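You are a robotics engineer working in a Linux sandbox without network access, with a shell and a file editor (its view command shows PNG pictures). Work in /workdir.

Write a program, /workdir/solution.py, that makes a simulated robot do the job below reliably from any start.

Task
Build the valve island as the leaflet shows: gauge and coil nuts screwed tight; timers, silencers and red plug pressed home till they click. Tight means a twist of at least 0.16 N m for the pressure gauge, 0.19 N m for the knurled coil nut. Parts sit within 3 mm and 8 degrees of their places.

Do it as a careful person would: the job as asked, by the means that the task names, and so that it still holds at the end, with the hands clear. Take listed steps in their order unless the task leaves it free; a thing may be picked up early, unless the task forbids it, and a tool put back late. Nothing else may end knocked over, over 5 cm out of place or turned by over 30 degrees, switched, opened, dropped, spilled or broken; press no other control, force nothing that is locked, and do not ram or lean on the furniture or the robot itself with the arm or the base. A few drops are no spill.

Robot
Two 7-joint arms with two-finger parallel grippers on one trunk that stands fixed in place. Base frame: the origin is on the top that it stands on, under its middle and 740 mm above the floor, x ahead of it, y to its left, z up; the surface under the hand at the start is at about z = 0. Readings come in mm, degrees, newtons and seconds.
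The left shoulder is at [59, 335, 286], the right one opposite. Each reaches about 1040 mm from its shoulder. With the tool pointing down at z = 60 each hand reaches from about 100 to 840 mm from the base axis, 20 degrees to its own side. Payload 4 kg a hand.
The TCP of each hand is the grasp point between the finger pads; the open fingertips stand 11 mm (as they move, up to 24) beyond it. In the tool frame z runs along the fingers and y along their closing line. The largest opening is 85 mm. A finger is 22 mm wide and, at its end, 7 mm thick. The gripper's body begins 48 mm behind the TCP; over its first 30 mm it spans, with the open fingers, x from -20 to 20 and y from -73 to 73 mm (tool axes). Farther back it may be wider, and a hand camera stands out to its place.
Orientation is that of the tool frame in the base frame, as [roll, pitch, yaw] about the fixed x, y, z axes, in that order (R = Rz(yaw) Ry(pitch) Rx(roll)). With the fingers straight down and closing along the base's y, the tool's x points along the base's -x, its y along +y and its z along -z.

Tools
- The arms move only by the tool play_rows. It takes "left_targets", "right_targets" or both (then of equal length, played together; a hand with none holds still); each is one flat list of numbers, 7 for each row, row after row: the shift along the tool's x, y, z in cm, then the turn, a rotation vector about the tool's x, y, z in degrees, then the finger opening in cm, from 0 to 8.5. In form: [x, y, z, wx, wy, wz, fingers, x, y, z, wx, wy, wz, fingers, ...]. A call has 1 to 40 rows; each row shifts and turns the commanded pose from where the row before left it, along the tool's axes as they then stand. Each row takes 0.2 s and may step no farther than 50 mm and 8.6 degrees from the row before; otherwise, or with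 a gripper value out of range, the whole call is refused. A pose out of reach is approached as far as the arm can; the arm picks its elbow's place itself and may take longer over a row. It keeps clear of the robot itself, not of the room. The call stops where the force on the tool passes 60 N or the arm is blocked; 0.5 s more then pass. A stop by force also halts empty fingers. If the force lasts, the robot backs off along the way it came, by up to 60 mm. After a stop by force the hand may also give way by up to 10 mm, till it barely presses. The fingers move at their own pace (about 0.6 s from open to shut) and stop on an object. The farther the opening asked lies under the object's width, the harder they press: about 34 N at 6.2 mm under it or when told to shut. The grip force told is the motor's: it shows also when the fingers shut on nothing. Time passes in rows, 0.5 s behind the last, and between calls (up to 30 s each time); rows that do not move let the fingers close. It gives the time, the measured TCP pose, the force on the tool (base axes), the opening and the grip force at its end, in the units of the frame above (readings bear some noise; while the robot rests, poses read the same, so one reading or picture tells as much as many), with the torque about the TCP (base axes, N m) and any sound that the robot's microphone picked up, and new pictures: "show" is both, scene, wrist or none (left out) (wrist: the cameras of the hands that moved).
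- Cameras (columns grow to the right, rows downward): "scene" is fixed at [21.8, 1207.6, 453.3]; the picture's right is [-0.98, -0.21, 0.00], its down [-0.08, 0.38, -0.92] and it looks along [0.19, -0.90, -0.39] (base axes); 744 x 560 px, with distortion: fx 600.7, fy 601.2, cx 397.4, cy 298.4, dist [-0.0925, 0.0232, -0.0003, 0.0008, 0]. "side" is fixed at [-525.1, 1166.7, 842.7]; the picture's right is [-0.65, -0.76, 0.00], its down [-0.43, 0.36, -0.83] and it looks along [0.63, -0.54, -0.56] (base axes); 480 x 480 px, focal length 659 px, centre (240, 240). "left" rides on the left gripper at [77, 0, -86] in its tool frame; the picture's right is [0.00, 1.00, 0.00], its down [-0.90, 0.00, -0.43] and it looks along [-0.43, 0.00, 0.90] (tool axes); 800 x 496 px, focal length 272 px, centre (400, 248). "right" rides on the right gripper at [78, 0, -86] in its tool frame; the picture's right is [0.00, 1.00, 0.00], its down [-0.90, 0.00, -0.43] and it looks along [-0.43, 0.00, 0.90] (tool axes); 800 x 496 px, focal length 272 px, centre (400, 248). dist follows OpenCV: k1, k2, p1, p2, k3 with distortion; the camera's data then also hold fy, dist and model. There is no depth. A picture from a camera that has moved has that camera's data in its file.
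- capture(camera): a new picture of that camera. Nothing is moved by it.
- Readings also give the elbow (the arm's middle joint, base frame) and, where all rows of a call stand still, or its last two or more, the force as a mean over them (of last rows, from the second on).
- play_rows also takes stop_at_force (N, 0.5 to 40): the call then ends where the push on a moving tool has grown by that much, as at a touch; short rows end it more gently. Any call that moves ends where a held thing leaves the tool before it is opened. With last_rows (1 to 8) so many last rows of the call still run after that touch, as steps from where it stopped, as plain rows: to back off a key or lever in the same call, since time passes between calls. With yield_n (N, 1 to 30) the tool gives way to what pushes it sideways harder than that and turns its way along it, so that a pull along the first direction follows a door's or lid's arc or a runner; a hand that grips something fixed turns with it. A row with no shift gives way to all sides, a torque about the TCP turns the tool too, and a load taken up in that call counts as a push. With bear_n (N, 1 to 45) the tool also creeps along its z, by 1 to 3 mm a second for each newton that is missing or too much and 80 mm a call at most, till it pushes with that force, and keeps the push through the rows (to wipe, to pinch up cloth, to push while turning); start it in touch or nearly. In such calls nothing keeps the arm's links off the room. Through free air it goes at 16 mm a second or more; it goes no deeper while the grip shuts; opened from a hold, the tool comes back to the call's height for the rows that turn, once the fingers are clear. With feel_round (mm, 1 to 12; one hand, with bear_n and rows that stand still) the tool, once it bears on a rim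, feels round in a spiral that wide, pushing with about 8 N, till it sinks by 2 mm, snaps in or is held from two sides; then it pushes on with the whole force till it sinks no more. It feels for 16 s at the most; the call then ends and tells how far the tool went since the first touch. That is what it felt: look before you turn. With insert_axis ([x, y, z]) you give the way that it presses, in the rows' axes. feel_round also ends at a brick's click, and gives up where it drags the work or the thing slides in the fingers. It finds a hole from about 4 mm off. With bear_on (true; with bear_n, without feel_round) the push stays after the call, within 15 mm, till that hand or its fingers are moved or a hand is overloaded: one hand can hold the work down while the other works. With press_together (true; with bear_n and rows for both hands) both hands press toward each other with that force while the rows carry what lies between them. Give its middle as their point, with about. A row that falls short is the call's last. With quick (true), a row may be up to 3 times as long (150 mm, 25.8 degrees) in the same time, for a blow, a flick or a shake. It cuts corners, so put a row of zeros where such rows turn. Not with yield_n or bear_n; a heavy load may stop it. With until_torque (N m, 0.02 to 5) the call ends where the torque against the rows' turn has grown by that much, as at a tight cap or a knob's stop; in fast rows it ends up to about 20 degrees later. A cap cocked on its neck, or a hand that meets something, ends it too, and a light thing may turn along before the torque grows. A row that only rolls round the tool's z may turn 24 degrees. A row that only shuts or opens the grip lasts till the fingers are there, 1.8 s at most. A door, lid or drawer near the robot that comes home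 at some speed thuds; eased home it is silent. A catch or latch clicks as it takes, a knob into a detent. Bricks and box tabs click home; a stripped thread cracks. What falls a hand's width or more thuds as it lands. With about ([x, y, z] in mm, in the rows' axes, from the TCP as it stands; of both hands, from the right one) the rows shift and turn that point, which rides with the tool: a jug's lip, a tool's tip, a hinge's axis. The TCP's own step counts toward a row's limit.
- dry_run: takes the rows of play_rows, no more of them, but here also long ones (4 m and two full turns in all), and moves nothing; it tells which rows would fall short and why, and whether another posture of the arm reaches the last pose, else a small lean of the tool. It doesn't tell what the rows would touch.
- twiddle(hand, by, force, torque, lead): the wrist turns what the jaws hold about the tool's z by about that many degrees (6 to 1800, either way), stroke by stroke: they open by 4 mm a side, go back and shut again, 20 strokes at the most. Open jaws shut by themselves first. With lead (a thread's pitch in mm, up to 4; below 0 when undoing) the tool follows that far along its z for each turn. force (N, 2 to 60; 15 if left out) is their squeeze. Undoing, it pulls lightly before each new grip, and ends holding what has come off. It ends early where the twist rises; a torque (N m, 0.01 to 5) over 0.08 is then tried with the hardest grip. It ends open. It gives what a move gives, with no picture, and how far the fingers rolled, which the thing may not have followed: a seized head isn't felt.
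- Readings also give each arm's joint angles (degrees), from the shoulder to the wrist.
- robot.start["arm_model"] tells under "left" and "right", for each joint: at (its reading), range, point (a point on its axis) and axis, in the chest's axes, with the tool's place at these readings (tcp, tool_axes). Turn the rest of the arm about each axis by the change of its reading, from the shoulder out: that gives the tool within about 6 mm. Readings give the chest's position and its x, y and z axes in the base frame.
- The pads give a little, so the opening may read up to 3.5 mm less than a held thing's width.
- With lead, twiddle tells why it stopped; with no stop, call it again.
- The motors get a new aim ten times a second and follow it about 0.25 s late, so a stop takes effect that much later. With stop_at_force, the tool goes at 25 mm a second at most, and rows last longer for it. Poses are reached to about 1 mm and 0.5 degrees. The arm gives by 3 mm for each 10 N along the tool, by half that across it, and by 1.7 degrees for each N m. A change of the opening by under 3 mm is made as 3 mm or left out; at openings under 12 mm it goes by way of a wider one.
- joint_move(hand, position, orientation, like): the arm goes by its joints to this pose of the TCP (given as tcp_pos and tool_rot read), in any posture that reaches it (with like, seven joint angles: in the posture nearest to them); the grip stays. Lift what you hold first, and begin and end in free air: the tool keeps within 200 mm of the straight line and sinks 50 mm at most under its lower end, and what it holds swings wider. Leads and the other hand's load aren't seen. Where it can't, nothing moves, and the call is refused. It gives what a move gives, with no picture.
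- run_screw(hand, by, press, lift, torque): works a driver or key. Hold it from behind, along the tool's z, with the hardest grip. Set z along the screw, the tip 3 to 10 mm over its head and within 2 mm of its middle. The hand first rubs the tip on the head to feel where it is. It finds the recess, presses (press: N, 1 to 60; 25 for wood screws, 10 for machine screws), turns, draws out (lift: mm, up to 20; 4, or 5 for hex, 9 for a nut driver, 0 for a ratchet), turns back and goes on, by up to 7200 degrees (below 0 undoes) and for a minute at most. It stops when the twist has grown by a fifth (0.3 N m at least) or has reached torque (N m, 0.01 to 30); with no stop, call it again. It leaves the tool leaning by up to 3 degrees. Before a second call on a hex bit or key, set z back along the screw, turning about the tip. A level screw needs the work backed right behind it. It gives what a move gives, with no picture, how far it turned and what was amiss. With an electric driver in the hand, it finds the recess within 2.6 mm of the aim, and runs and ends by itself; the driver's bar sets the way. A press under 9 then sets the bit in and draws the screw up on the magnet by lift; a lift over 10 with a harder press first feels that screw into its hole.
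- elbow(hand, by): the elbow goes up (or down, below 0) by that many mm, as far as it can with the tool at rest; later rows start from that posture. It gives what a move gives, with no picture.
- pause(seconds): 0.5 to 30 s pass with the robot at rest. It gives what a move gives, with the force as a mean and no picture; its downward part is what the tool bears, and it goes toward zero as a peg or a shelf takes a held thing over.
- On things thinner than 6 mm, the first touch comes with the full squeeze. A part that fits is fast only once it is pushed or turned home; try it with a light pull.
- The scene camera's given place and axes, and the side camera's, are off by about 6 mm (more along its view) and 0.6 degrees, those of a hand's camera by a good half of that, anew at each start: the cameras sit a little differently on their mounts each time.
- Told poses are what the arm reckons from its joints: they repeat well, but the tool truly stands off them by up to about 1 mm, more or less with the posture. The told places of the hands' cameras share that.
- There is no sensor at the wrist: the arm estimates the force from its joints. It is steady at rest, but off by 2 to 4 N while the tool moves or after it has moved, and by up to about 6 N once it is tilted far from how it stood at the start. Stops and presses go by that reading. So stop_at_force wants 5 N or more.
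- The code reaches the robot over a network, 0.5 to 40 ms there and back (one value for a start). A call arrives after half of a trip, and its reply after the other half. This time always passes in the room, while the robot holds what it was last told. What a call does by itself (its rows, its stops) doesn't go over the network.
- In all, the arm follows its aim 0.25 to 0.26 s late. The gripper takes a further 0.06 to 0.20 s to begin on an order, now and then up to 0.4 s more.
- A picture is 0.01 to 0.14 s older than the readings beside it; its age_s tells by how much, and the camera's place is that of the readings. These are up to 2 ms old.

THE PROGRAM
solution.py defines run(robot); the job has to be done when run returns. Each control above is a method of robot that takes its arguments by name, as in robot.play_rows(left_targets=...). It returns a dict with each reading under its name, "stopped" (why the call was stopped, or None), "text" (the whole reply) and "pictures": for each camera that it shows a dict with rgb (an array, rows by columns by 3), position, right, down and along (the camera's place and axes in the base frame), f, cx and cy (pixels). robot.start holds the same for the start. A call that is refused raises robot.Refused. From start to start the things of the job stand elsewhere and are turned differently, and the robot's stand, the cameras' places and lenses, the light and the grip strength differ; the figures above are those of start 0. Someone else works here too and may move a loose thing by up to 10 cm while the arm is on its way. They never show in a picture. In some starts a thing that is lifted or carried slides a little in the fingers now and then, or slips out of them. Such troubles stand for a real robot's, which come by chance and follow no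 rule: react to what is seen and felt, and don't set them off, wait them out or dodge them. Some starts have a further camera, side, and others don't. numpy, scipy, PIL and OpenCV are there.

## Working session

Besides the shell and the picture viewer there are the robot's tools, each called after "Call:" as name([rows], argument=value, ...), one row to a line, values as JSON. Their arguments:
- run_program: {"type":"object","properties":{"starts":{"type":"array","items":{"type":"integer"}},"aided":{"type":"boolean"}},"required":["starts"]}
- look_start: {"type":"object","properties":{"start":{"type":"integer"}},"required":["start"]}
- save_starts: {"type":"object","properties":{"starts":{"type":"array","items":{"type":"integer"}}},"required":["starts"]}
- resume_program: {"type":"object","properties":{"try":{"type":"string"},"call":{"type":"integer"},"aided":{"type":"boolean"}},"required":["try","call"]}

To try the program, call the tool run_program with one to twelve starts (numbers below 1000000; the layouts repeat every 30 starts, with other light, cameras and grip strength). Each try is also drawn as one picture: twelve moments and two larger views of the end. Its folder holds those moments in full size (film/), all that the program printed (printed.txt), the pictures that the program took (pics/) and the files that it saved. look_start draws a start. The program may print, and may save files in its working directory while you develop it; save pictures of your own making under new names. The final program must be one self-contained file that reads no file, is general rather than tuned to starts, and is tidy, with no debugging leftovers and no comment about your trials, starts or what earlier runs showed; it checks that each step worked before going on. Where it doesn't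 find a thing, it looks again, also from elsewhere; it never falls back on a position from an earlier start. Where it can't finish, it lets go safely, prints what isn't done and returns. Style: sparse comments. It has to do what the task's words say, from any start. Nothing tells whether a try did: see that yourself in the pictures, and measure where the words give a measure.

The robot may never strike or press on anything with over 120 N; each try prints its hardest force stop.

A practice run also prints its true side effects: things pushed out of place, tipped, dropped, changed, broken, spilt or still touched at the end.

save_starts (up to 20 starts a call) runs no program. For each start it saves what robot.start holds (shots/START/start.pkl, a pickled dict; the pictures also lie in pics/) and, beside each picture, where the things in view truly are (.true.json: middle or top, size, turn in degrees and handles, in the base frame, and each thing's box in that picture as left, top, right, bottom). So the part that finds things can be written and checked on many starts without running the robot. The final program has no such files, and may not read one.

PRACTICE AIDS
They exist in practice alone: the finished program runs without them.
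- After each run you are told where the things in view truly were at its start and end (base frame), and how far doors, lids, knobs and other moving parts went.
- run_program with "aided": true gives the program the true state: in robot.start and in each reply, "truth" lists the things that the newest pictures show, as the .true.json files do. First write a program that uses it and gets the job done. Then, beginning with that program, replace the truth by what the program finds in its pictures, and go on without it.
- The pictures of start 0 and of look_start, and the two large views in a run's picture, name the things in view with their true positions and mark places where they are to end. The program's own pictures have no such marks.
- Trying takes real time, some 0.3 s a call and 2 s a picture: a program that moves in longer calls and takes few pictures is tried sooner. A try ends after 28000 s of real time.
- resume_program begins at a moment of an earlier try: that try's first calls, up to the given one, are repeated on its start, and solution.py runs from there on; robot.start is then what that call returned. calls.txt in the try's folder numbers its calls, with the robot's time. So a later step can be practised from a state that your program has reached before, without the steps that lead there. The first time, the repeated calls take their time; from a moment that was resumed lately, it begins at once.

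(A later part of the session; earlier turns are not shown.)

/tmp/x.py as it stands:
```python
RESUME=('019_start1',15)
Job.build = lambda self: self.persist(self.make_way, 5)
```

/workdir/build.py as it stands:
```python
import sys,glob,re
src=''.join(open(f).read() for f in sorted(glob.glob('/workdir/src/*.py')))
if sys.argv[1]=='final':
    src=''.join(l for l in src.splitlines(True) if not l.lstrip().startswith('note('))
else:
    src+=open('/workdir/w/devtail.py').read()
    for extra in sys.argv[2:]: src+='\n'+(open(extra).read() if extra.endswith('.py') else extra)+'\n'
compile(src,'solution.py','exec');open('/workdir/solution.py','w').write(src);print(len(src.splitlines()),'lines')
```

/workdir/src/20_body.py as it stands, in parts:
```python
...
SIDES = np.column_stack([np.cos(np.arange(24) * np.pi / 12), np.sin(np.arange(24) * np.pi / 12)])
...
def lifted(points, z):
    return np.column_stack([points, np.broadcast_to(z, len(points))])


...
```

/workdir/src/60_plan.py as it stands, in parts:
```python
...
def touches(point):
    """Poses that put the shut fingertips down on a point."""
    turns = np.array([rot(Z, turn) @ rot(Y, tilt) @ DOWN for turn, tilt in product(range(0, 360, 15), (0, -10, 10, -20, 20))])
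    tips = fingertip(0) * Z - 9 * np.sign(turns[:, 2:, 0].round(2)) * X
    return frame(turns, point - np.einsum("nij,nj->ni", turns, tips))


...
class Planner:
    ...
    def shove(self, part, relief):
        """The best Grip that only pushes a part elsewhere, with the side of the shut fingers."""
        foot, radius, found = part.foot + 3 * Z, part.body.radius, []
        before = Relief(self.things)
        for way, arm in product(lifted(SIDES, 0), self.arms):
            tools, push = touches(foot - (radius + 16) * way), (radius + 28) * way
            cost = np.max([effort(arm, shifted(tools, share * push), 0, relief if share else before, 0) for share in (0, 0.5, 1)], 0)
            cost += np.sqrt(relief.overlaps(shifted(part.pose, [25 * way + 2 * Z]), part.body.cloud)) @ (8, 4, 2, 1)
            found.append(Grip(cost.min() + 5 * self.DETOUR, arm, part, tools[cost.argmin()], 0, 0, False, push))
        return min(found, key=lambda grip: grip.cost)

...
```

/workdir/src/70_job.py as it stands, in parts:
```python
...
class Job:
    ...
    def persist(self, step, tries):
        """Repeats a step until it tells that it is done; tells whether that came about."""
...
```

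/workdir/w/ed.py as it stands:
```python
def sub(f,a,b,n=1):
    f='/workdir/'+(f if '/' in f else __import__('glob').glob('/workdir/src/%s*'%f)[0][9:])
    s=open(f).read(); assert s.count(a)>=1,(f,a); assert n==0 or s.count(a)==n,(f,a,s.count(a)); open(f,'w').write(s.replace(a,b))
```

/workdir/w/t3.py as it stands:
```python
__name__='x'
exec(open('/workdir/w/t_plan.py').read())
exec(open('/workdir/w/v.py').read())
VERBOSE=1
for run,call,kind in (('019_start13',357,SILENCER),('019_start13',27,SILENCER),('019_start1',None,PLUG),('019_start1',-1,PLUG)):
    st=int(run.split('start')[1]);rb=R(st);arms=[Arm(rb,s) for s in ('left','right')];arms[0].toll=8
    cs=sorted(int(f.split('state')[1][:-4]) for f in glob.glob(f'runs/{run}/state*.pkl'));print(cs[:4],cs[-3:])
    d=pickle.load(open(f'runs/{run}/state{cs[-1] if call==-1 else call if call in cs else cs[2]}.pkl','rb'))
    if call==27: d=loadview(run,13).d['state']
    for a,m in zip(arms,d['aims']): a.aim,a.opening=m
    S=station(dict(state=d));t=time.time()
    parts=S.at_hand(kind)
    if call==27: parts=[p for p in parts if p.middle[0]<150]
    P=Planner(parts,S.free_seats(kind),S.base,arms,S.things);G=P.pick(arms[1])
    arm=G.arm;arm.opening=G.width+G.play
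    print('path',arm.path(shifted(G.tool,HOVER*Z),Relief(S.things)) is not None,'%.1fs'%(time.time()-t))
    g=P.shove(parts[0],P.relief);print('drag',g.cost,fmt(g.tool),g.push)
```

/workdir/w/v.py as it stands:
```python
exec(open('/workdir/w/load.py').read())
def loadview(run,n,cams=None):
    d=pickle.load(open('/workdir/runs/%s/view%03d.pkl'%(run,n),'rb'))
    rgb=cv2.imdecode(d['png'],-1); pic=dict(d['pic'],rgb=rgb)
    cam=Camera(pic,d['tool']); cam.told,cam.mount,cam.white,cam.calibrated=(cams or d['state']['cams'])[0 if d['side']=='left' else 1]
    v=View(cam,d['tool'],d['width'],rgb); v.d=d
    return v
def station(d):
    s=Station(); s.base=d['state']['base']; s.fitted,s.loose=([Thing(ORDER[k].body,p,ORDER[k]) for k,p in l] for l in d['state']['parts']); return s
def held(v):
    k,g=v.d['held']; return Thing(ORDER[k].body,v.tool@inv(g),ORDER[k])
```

```bash
cd /workdir && cat > w/e5.py <<'E'
exec(open('w/ed.py').read())
sub('60','''        for way, arm in product(lifted(SIDES, 0), self.arms):
            tools, push = touches(foot - (radius + 16) * way), (radius + 28) * way
''','''        for way, aside, arm in product(lifted(SIDES[::2], 0), (0, -radius / 2, radius / 2), self.arms):
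            tools, push = touches(foot - (radius + 16) * way + aside * np.cross(way, Z)), (radius + 28) * way
''')
E
python w/e5.py; python w/t3.py;  python build.py dev /tmp/x.py
```

```text
[0, 21, 36, 59] [357, 358, 360]
pick right silencer [170.06, 338.73, 7.77] cost 98.83 <[170.1, 338.7, 27.3] z[0.0, 0.0, -1.0] x[0.76, -0.65, 0.0]> [81.0, 67.0, 45.0, 0.0, 68.0, 121.0] None 16 5
path True 2.8s
drag 211.57936797594812 <[211.6, 351.4, 29.6] z[-0.33, 0.09, -0.94] x[0.91, -0.24, -0.34]> [-53.48   0.     0.  ]
[0, 21, 36, 59] [357, 358, 360]
pick right silencer [138.13, 301.27, 7.88] cost 147.15 <[139.9, 301.2, 31.7] z[-0.37, 0.07, -0.93] x[0.91, -0.17, -0.37]> [72.0, 62.0, 59.0, 24.0, 64.0, 71.0] None 49 5
path True 1.2s
drag 1208.8989794855663 <[158.9, 337.2, 28.0] z[0.0, 0.0, -1.0] x[-1.0, 0.0, 0.0]> [-26.74 -46.31   0.  ]
[0, 15, 44, 69] [390, 407, 424]
pick right red plug [334.91, 220.26, 6.5] cost 221.72 <[348.0, 187.1, 29.2] z[0.17, 0.0, -0.98] x[-0.98, 0.0, -0.17]> [66.0, 52.0, 79.0, -13.0, 45.0, -105.0] [0.0, 45.13, 0.0] 0 0
path True 3.0s
drag 221.7231875675313 <[348.0, 187.1, 29.2] z[0.17, 0.0, -0.98] x[-0.98, 0.0, -0.17]> [ 0.   45.13  0.  ]
[0, 15, 44, 69] [390, 407, 424]
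pick right red plug [334.91, 220.26, 6.5] cost 224.37 <[343.5, 187.1, 28.0] z[0.0, 0.0, -1.0] x[-1.0, 0.0, 0.0]> [61.0, 54.0, 74.0, 0.0, 52.0, -119.0] [0.0, 45.13, 0.0] 0 0
path True 3.0s
drag 224.37339531835494 <[343.5, 187.1, 28.0] z[0.0, 0.0, -1.0] x[-1.0, 0.0, 0.0]> [ 0.   45.13  0.  ]
1677 lines
```

Call:
resume_program(try="019_start1", call=15, aided=true)

```text
start 1: the program ran to its end; ended at 90 s after 28 calls; force stops 0; side effects: none; picture: runs/021_start1/film.png
truly, at the start (base frame, mm): black solenoid coil middle [109.0, 98.0, 18.0], turned 115.0 degrees; black solenoid coil middle [438.0, 30.0, 18.0], turned 177.0 degrees; black solenoid coil middle [449.0, 136.0, 18.0], turned -104.0 degrees; bronze silencer middle [176.0, 344.0, 8.0], turned -68.0 degrees; bronze silencer middle [148.0, 216.0, 8.0], turned 5.0 degrees; red blanking plug middle [336.0, 220.0, 7.0], turned -124.0 degrees; pressure gauge middle [281.0, 447.0, 20.0], turned 179.0 degrees; knurled coil nut middle [178.0, -87.0, 7.0], turned 107.0 degrees; yellow cycle timer middle [368.0, 150.0, 15.0], turned 57.0 degrees; knurled coil nut middle [325.0, 74.0, 7.0], turned 92.0 degrees; yellow cycle timer middle [212.0, 77.0, 15.0], turned -4.0 degrees; knurled coil nut middle [267.0, 30.0, 7.0], turned 166.0 degrees; yellow cycle timer middle [409.0, 296.0, 15.0], turned -26.0 degrees; brass thumb nut middle [392.0, -100.0, 7.0], turned 180.0 degrees; brass anvil middle [331.0, -115.0, 8.0], turned -90.0 degrees; blue riser middle [270.0, -132.0, 32.0], turned -90.0 degrees
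truly, at the end (base frame, mm): black solenoid coil middle [109.0, 98.0, 18.0], turned 115.0 degrees; black solenoid coil middle [438.0, 30.0, 18.0], turned 177.0 degrees; black solenoid coil middle [449.0, 136.0, 18.0], turned -104.0 degrees; bronze silencer middle [176.0, 344.0, 8.0], turned -68.0 degrees; bronze silencer middle [148.0, 216.0, 8.0], turned 5.0 degrees; red blanking plug middle [160.0, -23.0, 7.0], turned 91.0 degrees; pressure gauge middle [281.0, 447.0, 20.0], turned 179.0 degrees; knurled coil nut middle [178.0, -87.0, 7.0], turned 107.0 degrees; yellow cycle timer middle [368.0, 150.0, 15.0], turned 57.0 degrees; knurled coil nut middle [325.0, 74.0, 7.0], turned 92.0 degrees; yellow cycle timer middle [212.0, 77.0, 15.0], turned -4.0 degrees; knurled coil nut middle [267.0, 30.0, 7.0], turned 166.0 degrees; yellow cycle timer middle [409.0, 296.0, 15.0], turned -26.0 degrees; small green gauge cup middle [392.0, -546.0, 38.0], turned -90.0 degrees; clamp sleeve middle [314.0, -580.0, 30.0], turned -90.0 degrees; clamp sleeve middle [314.0, -635.0, 30.0], turned -90.0 degrees
Not done: 1 of 1, pressure gauge.
Not done: 3 of 3, coil.
Not done: 3 of 3, coil nut.
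Not done: 3 of 3, timer.
Not done: 2 of 2, silencer.
Not done: 1 of 1, red plug.
```

```bash
cd /workdir && grep -v -E 'judged|^     |^   +places|^view|^found [^r]' runs/021_start1/log.txt | cut -c1-200
```

```text
== checkpoint 15 fitted 0 cpu 0
   . 16 t26 r n6 [126.0,54.2,119.5] e [0.1,-0.0,0.4] 0.2 F [-0.9,0.6,-0.1] Tz 0.07 w 85.20 q [51,39,-29,99,4,60,131]
   . 18 t28 r n7 [329.2,214.1,196.0] e [-0.1,-0.0,-2.3] 0.5 F [1.0,1.5,-1.7] Tz 0.07 w 85.20 q [49,58,-22,39,0,95,118]
   . 20 t31 r n12 [241.5,326.6,119.6] e [1.6,-0.5,0.4] 0.5 F [-0.4,1.2,0.5] Tz -0.02 w 85.20 q [73,47,3,74,-12,40,26]
found red plug [334.99,219.99,6.5] <[325.9, 207.0, 6.5] z[0.57, 0.82, 0.0] x[-0.0, -0.0, 1.0]> 0.60
   . 22 t44 r n13 [423.2,15.5,142.3] e [0.3,1.0,-0.0] 0.4 F [-1.5,0.4,-1.2] Tz -0.07 w 85.20 q [51,44,25,77,-25,77,-21]
   . 24 t48 r n16 [103.0,-61.2,199.6] e [0.5,1.0,1.4] 0.1 F [0.3,2.7,-2.0] Tz 0.17 w 85.20 q [55,-4,-6,137,-28,40,79]
   . 26 t53 r n19 [58.6,212.4,142.7] e [0.8,0.9,0.5] 0.4 F [0.2,1.2,-0.2] Tz 0.07 w 85.20 q [83,35,-18,95,28,43,123]
hemmed red plug [334.99,219.99,6.5] 76.66 1006.17
pick right red plug [334.99,219.99,6.5] cost 140.71 <[348.0, 238.7, 28.6] z[-0.08, -0.11, -0.99] x[0.57, 0.81, -0.14]> [63.0,67.0,44.0,1.0,77.0,7.0] None 13 5
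   . 28 t68 r n30 [348.2,239.0,83.5] e [0.2,0.3,-0.1] 0.3 F [0.4,-0.7,0.4] Tz 0.06 w 18.50 q [69,64,20,42,-19,84,0]
  rests 0:0.62 0:0.62 1:0.30
confirm red plug [0.02,0.17,-0.02] 0.17 0.62
   . 30 t69 r n1 [347.7,238.7,71.1] e [-0.3,-0.2,0.5] 0.2 F [1.2,1.2,-1.2] Tz -0.05 w 18.50 q [69,65,20,43,-19,82,1]
   . 31 t70 r n6 [347.9,238.4,41.6] e [-0.1,-0.5,-1.0] 0.1 F [-0.5,-0.3,0.3] Tz 0.10 w 18.50 q [69,66,20,45,-19,79,1]
   . 32 t71 r n2 [348.0,239.1,34.5] e [0.0,0.2,0.9] 0.1 F [-0.3,-0.2,-0.5] Tz 0.10 w 18.50 q [69,67,20,45,-19,78,1]
   . 33 t73 r n2 [349.4,238.9,30.1] e [1.4,0.0,1.5] 0.2 F [1.2,-1.8,2.0] Tz 0.02 w 18.50 q [69,68,19,45,-19,78,1] STOP the force on the tool changed by as 
   . 34 t74 r n1 [348.3,238.9,30.2] e [-1.1,0.0,0.1] 0.4 F [1.5,-1.5,0.8] Tz -0.06 w 13.20 q [69,68,20,44,-19,78,1]
put False <[142.1, -24.6, 6.4] z[1.0, -0.0, 0.0] x[-0.0, 0.0, 1.0]> cost 56.08 <[180.9, -24.6, 30.1] z[-0.14, 0.0, -0.99] x[0.99, 0.0, -0.14]> [62.0,35.0,125.0,17.0,25.0,46.0]
   . 35 t78 r n14 [180.8,-25.0,74.8] e [-0.1,-0.4,-0.3] 0.3 F [-0.5,-0.1,0.8] Tz 0.07 w 13.20 q [82,30,28,124,-33,38,-29]
   truth in hand [1.18,0.17,0.89] 90.00 90
in hand [-0.65,-0.03,0.86] [-0.01,1.07,-0.04] 10.44 [-1.94,-0.05,2.78] [-0.0,1.52,-0.0] 10.95 
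   . 37 t79 r n1 [180.8,-24.9,74.8] e [-0.1,-0.3,-0.3] 0.4 F [-0.4,1.6,-0.1] Tz 0.07 w 13.20 q [81,30,28,124,-34,40,-28]
   . 38 t80 r n1 [183.3,-24.2,55.2] e [1.2,0.1,0.0] 0.3 F [-0.2,1.2,-0.9] Tz 0.11 w 13.20 q [79,33,25,124,-36,37,-25]
   . 39 t82 r n4 [181.8,-24.6,35.9] e [-0.3,-0.2,-0.3] 0.3 F [-0.3,1.3,0.7] Tz 0.15 w 13.20 q [77,35,23,125,-39,33,-22]
   . 40 t83 r n5 [181.9,-24.4,29.9] e [-0.2,0.0,1.2] 0.4 F [0.2,0.0,2.9] Tz 0.10 w 13.20 q [76,36,22,125,-40,32,-22]
   . 41 t84 r n1 [182.1,-24.4,28.7] e [-0.0,0.0,0.0] 0.4 F [1.1,1.0,0.1] Tz 0.11 w 18.80 q [76,36,22,125,-40,32,-21]
   . 42 t85 r n2 [182.2,-24.7,84.5] e [0.1,-0.3,0.8] 0.3 F [0.3,1.9,-1.1] Tz -0.04 w 18.80 q [81,28,28,124,-32,41,-29]
== checkpoint 42 fitted 0 cpu 19
   . 43 t90 r n16 [355.4,-498.5,400.9] e [1.1,1.4,0.9] 0.1 F [0.2,-0.3,-1.1] Tz -0.14 w 18.80 q [23,4,58,87,-3,91,5]
!! Not done: 1 of 1, pressure gauge.
!! Not done: 3 of 3, coil.
!! Not done: 3 of 3, coil nut.
!! Not done: 3 of 3, timer.
!! Not done: 2 of 2, silencer.
!! Not done: 1 of 1, red plug.
```

```bash
cd /workdir && cat > /tmp/x.py <<'E'
RESUME=('019_start1',15)
Job.build = lambda self: self.persist(self.make_way, 5)
_pin = pinches
def pinches(part):
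    t, w, c = _pin(part)
    return t, w, c + 300 * (STATE.get('said', 0) == 0)
E
python build.py dev /tmp/x.py
```

```text
1681 lines
```

Call:
resume_program(try="019_start1", call=15, aided=true)

```text
start 1: the program ran to its end; ended at 198 s after 80 calls; force stops 0; side effects: none; picture: runs/022_start1/film.png
truly, at the start (base frame, mm): black solenoid coil middle [109.0, 98.0, 18.0], turned 115.0 degrees; black solenoid coil middle [438.0, 30.0, 18.0], turned 177.0 degrees; black solenoid coil middle [449.0, 136.0, 18.0], turned -104.0 degrees; bronze silencer middle [176.0, 344.0, 8.0], turned -68.0 degrees; bronze silencer middle [148.0, 216.0, 8.0], turned 5.0 degrees; red blanking plug middle [336.0, 220.0, 7.0], turned -124.0 degrees; pressure gauge middle [281.0, 447.0, 20.0], turned 179.0 degrees; knurled coil nut middle [178.0, -87.0, 7.0], turned 107.0 degrees; yellow cycle timer middle [368.0, 150.0, 15.0], turned 57.0 degrees; knurled coil nut middle [325.0, 74.0, 7.0], turned 92.0 degrees; yellow cycle timer middle [212.0, 77.0, 15.0], turned -4.0 degrees; knurled coil nut middle [267.0, 30.0, 7.0], turned 166.0 degrees; yellow cycle timer middle [409.0, 296.0, 15.0], turned -26.0 degrees; brass thumb nut middle [392.0, -100.0, 7.0], turned 180.0 degrees; brass anvil middle [331.0, -115.0, 8.0], turned -90.0 degrees; blue riser middle [270.0, -132.0, 32.0], turned -90.0 degrees
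truly, at the end (base frame, mm): black solenoid coil middle [109.0, 98.0, 18.0], turned 115.0 degrees; black solenoid coil middle [438.0, 30.0, 18.0], turned 177.0 degrees; black solenoid coil middle [449.0, 136.0, 18.0], turned -104.0 degrees; bronze silencer middle [176.0, 344.0, 8.0], turned -68.0 degrees; bronze silencer middle [148.0, 216.0, 8.0], turned 5.0 degrees; red blanking plug middle [333.0, -26.0, 7.0], turned -150.0 degrees; pressure gauge middle [281.0, 447.0, 20.0], turned 179.0 degrees; knurled coil nut middle [178.0, -87.0, 7.0], turned 107.0 degrees; yellow cycle timer middle [368.0, 150.0, 15.0], turned 57.0 degrees; knurled coil nut middle [325.0, 74.0, 7.0], turned 92.0 degrees; yellow cycle timer middle [212.0, 77.0, 15.0], turned -4.0 degrees; knurled coil nut middle [267.0, 30.0, 7.0], turned 166.0 degrees; yellow cycle timer middle [409.0, 296.0, 15.0], turned -26.0 degrees; small green gauge cup middle [392.0, -546.0, 38.0], turned -90.0 degrees; clamp sleeve middle [314.0, -580.0, 30.0], turned -90.0 degrees; clamp sleeve middle [314.0, -635.0, 30.0], turned -90.0 degrees
Trying again: the red plug was hemmed in, and has been pushed aside.
Trying again: the red plug isn't where it was seen.
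Not done: 1 of 1, pressure gauge.
Not done: 3 of 3, coil.
Not done: 3 of 3, coil nut.
Not done: 3 of 3, timer.
Not done: 2 of 2, silencer.
Not done: 1 of 1, red plug.
```

```bash
cd /workdir && grep -v -E 'judged|^     |^   +places|^view|^found [^r]' runs/022_start1/log.txt | cut -c1-200 | grep -v -E '^   \. .* n[0-9][0-9] .*w 85' | head -50
```

```text
== checkpoint 15 fitted 0 cpu 0
   . 16 t26 r n6 [126.0,54.2,119.5] e [0.1,-0.0,0.4] 0.2 F [-0.9,0.6,-0.1] Tz 0.07 w 85.20 q [51,39,-29,99,4,60,131]
   . 18 t28 r n7 [329.3,214.2,196.4] e [-0.0,0.1,-1.9] 0.4 F [1.0,1.4,-1.5] Tz 0.08 w 85.20 q [49,58,-21,39,0,95,118]
found red plug [334.84,219.51,6.5] <[325.7, 206.5, 6.5] z[0.57, 0.82, 0.0] x[-0.0, -0.0, 1.0]> 0.61
hemmed red plug [334.84,219.51,6.5] 376.66 1306.17
pick right red plug [334.84,219.51,6.5] cost 221.84 <[347.9, 186.4, 29.2] z[0.17, 0.0, -0.98] x[-0.98, 0.0, -0.17]> [66.0,52.0,80.0,-13.0,45.0,-105.0] [0.0,45.13,0.0] 0 0
   . 28 t67 r n10 [349.2,187.1,85.5] e [1.3,0.7,1.3] 0.2 F [1.6,1.4,-0.7] Tz -0.01 w 0.00 q [64,48,-4,77,15,52,105]
  rests 0:0.28 0:0.28 1:0.00
confirm red plug [0.96,0.79,-0.0] 0.57 0.28
   . 30 t68 r n1 [349.5,187.9,73.3] e [0.9,0.8,2.1] 0.3 F [0.4,-0.2,0.7] Tz 0.12 w 0.00 q [64,49,-3,78,15,51,104]
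   . 31 t70 r n7 [348.7,187.1,42.5] e [0.1,0.0,-0.7] 0.3 F [1.6,0.7,0.3] Tz 0.14 w 0.00 q [64,51,-3,79,16,47,103]
   . 32 t70 r n2 [348.3,186.9,34.2] e [-0.3,-0.2,-0.0] 0.3 F [0.7,0.6,0.5] Tz 0.17 w 0.00 q [64,52,-3,79,16,46,103]
   . 33 t71 r n1 [348.6,187.1,29.3] e [0.0,0.0,0.1] 0.3 F [0.9,0.1,-0.2] Tz 0.17 w 0.00 q [64,52,-3,79,16,45,103]
   . 34 t75 r n16 [348.4,232.6,29.7] e [-0.2,0.4,0.5] 0.3 F [0.5,-1.4,-1.5] Tz 0.01 w 0.00 q [66,57,-2,68,15,52,104]
trouble 
!! Trying again: the red plug was hemmed in, and has been pushed aside.
   . 35 t76 r n2 [348.5,231.2,83.9] e [-0.1,-1.0,-0.3] 0.3 F [1.2,1.0,-0.7] Tz 0.00 w 0.00 q [66,53,-4,66,14,58,105]
== checkpoint 35 fitted 0 cpu 22
   . 36 t78 r n4 [272.3,215.2,139.4] e [0.5,1.1,0.8] 0.3 F [1.4,2.1,0.2] Tz 0.07 w 0.00 q [64,46,-8,69,7,65,106]
   . 38 t80 r n5 [126.1,53.2,120.2] e [0.2,-1.0,1.1] 0.1 F [-1.4,2.8,-1.0] Tz 0.03 w 0.00 q [54,38,-25,99,1,60,134]
   . 40 t83 r n16 [239.1,327.8,116.8] e [-0.8,0.7,-2.4] 0.6 F [0.0,-1.1,-1.0] Tz -0.02 w 0.00 q [77,48,11,73,-22,43,33]
   . 42 t87 r n2 [239.6,313.6,199.2] e [-0.3,-1.4,0.9] 0.4 F [1.3,1.8,-1.1] Tz 0.03 w 0.00 q [78,41,12,72,-19,51,30]
   . 44 t90 r n13 [424.0,15.6,143.4] e [1.1,1.1,1.1] 0.1 F [-1.4,1.2,-1.0] Tz 0.02 w 0.00 q [55,46,33,77,-30,79,-18]
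   . 46 t94 r n20 [124.4,-24.2,117.4] e [-0.8,-0.7,-1.7] 0.5 F [-0.8,0.0,0.7] Tz -0.11 w 0.00 q [46,21,-16,130,-27,32,113]
found red plug [331.42,224.88,6.51] <[326.4, 209.9, 6.5] z[0.32, 0.95, -0.0] x[0.0, 0.0, 1.0]> 0.40
hemmed red plug [331.42,224.88,6.51] 153.67 1006.13
pick right red plug [331.42,224.88,6.51] cost 216.97 <[341.5, 221.5, 26.4] z[0.0, 0.0, -1.0] x[-0.95, 0.32, 0.0]> [63.0,58.0,65.0,0.0,57.0,-98.0] None 32 5
   . 48 t105 r n10 [342.2,220.9,80.7] e [0.7,-0.6,-0.7] 0.5 F [0.3,0.8,-0.9] Tz 0.08 w 36.80 q [63,54,1,63,-1,63,99]
  rests 0:0.54 0:0.54 1:0.02
confirm red plug [-1.05,-0.1,0.02] 0.44 0.54
pick right red plug [330.37,224.77,6.53] cost 236.61 <[338.9, 191.6, 28.0] z[0.0, 0.0, -1.0] x[-1.0, 0.0, 0.0]> [62.0,55.0,73.0,0.0,52.0,-118.0] [0.0,45.13,0.0] 0 0
   . 50 t111 r n3 [339.3,191.5,82.1] e [0.4,-0.1,-0.9] 0.2 F [1.6,1.5,-1.1] Tz -0.04 w 0.00 q [60,50,-4,71,4,58,116]
  rests 0:0.10 0:0.10 1:0.04
confirm red plug [0.89,-0.07,-0.03] 1.01 0.10
trouble 
!! Trying again: the red plug isn't where it was seen.
   . 52 t112 r n2 [338.9,191.6,137.0] e [-0.0,-0.0,-1.0] 0.2 F [1.0,1.6,-1.3] Tz -0.11 w 0.00 q [60,46,-3,68,3,66,116]
== checkpoint 52 fitted 0 cpu 37
   . 53 t114 r n6 [125.9,53.4,120.3] e [-0.0,-0.8,1.2] 0.4 F [1.1,0.5,-1.7] Tz -0.11 w 0.00 q [56,37,-21,99,-2,60,137]
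   . 55 t118 r n16 [237.8,-62.6,118.6] e [0.3,0.3,-0.6] 0.7 F [-0.1,2.6,-0.9] Tz -0.03 w 0.00 q [38,15,-5,140,-48,18,92]
   . 57 t121 r n9 [239.8,326.2,119.5] e [-0.1,-0.9,0.3] 0.4 F [1.3,1.1,-1.9] Tz 0.00 w 0.00 q [81,48,17,74,-28,43,37]
   . 59 t126 r n2 [239.8,315.9,198.9] e [-0.1,0.9,0.6] 0.2 F [0.5,0.5,-1.6] Tz -0.08 w 0.00 q [82,42,20,71,-26,53,34]
   . 61 t127 r n6 [235.6,218.9,142.0] e [-0.9,0.3,-0.2] 0.1 F [-1.1,0.9,0.5] Tz 0.14 w 0.00 q [86,53,20,56,-5,82,49]
   . 63 t131 r n16 [422.4,13.8,142.9] e [-0.5,-0.7,0.6] 0.3 F [-0.3,1.1,-1.2] Tz -0.12 w 0.00 q [59,48,42,77,-36,82,-14]
   . 65 t137 r n7 [171.2,54.5,119.1] e [-0.1,0.1,-0.1] 0.4 F [1.8,1.3,-1.3] Tz -0.08 w 0.00 q [120,40,51,107,-14,52,-97]
   . 67 t139 r n1 [171.2,54.4,118.1] e [-0.1,-0.0,-1.1] 0.3 F [1.2,1.8,0.3] Tz -0.13 w 0.00 q [93,32,8,106,17,52,-127]
   . 68 t142 r n9 [242.7,399.9,142.5] e [1.2,-0.2,0.3] 0.4 F [0.7,0.2,-1.6] Tz -0.07 w 0.00 q [78,60,11,40,-15,66,-159]
   . 70 t151 r n40 [88.0,188.9,153.3] e [0.1,-0.5,1.1] 0.1 F [0.9,-0.1,-0.4] Tz 0.00 w 0.00 q [59,42,-53,95,52,58,79]
   . 71 t152 r n4 [57.7,211.3,143.0] e [-0.1,-0.2,0.8] 0.6 F [2.3,1.3,-1.1] Tz 0.19 w 0.00 q [62,47,-57,94,59,60,102]
   . 73 t158 r n1 [57.5,210.9,142.7] e [-0.3,-0.6,0.5] 0.5 F [1.7,0.2,-0.4] Tz 0.08 w 0.00 q [83,35,-18,95,28,43,124]
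```

```bash
cd /workdir; ls; wc -l src/*
```

```text
build.py
exp1.py
exp2.py
exp3.py
exp4.py
exp5.py
exp6.py
exp7.py
exp8.py
lib0.py
lib1.py
lib2.py
lib_fit.py
m.png
pics
runs
shots
solution.py
src
start0
w
   94 src/10_geom.py
  195 src/20_body.py
  115 src/30_parts.py
  281 src/40_vision.py
  224 src/50_arm.py
  176 src/60_plan.py
  518 src/70_job.py
 1603 total
```

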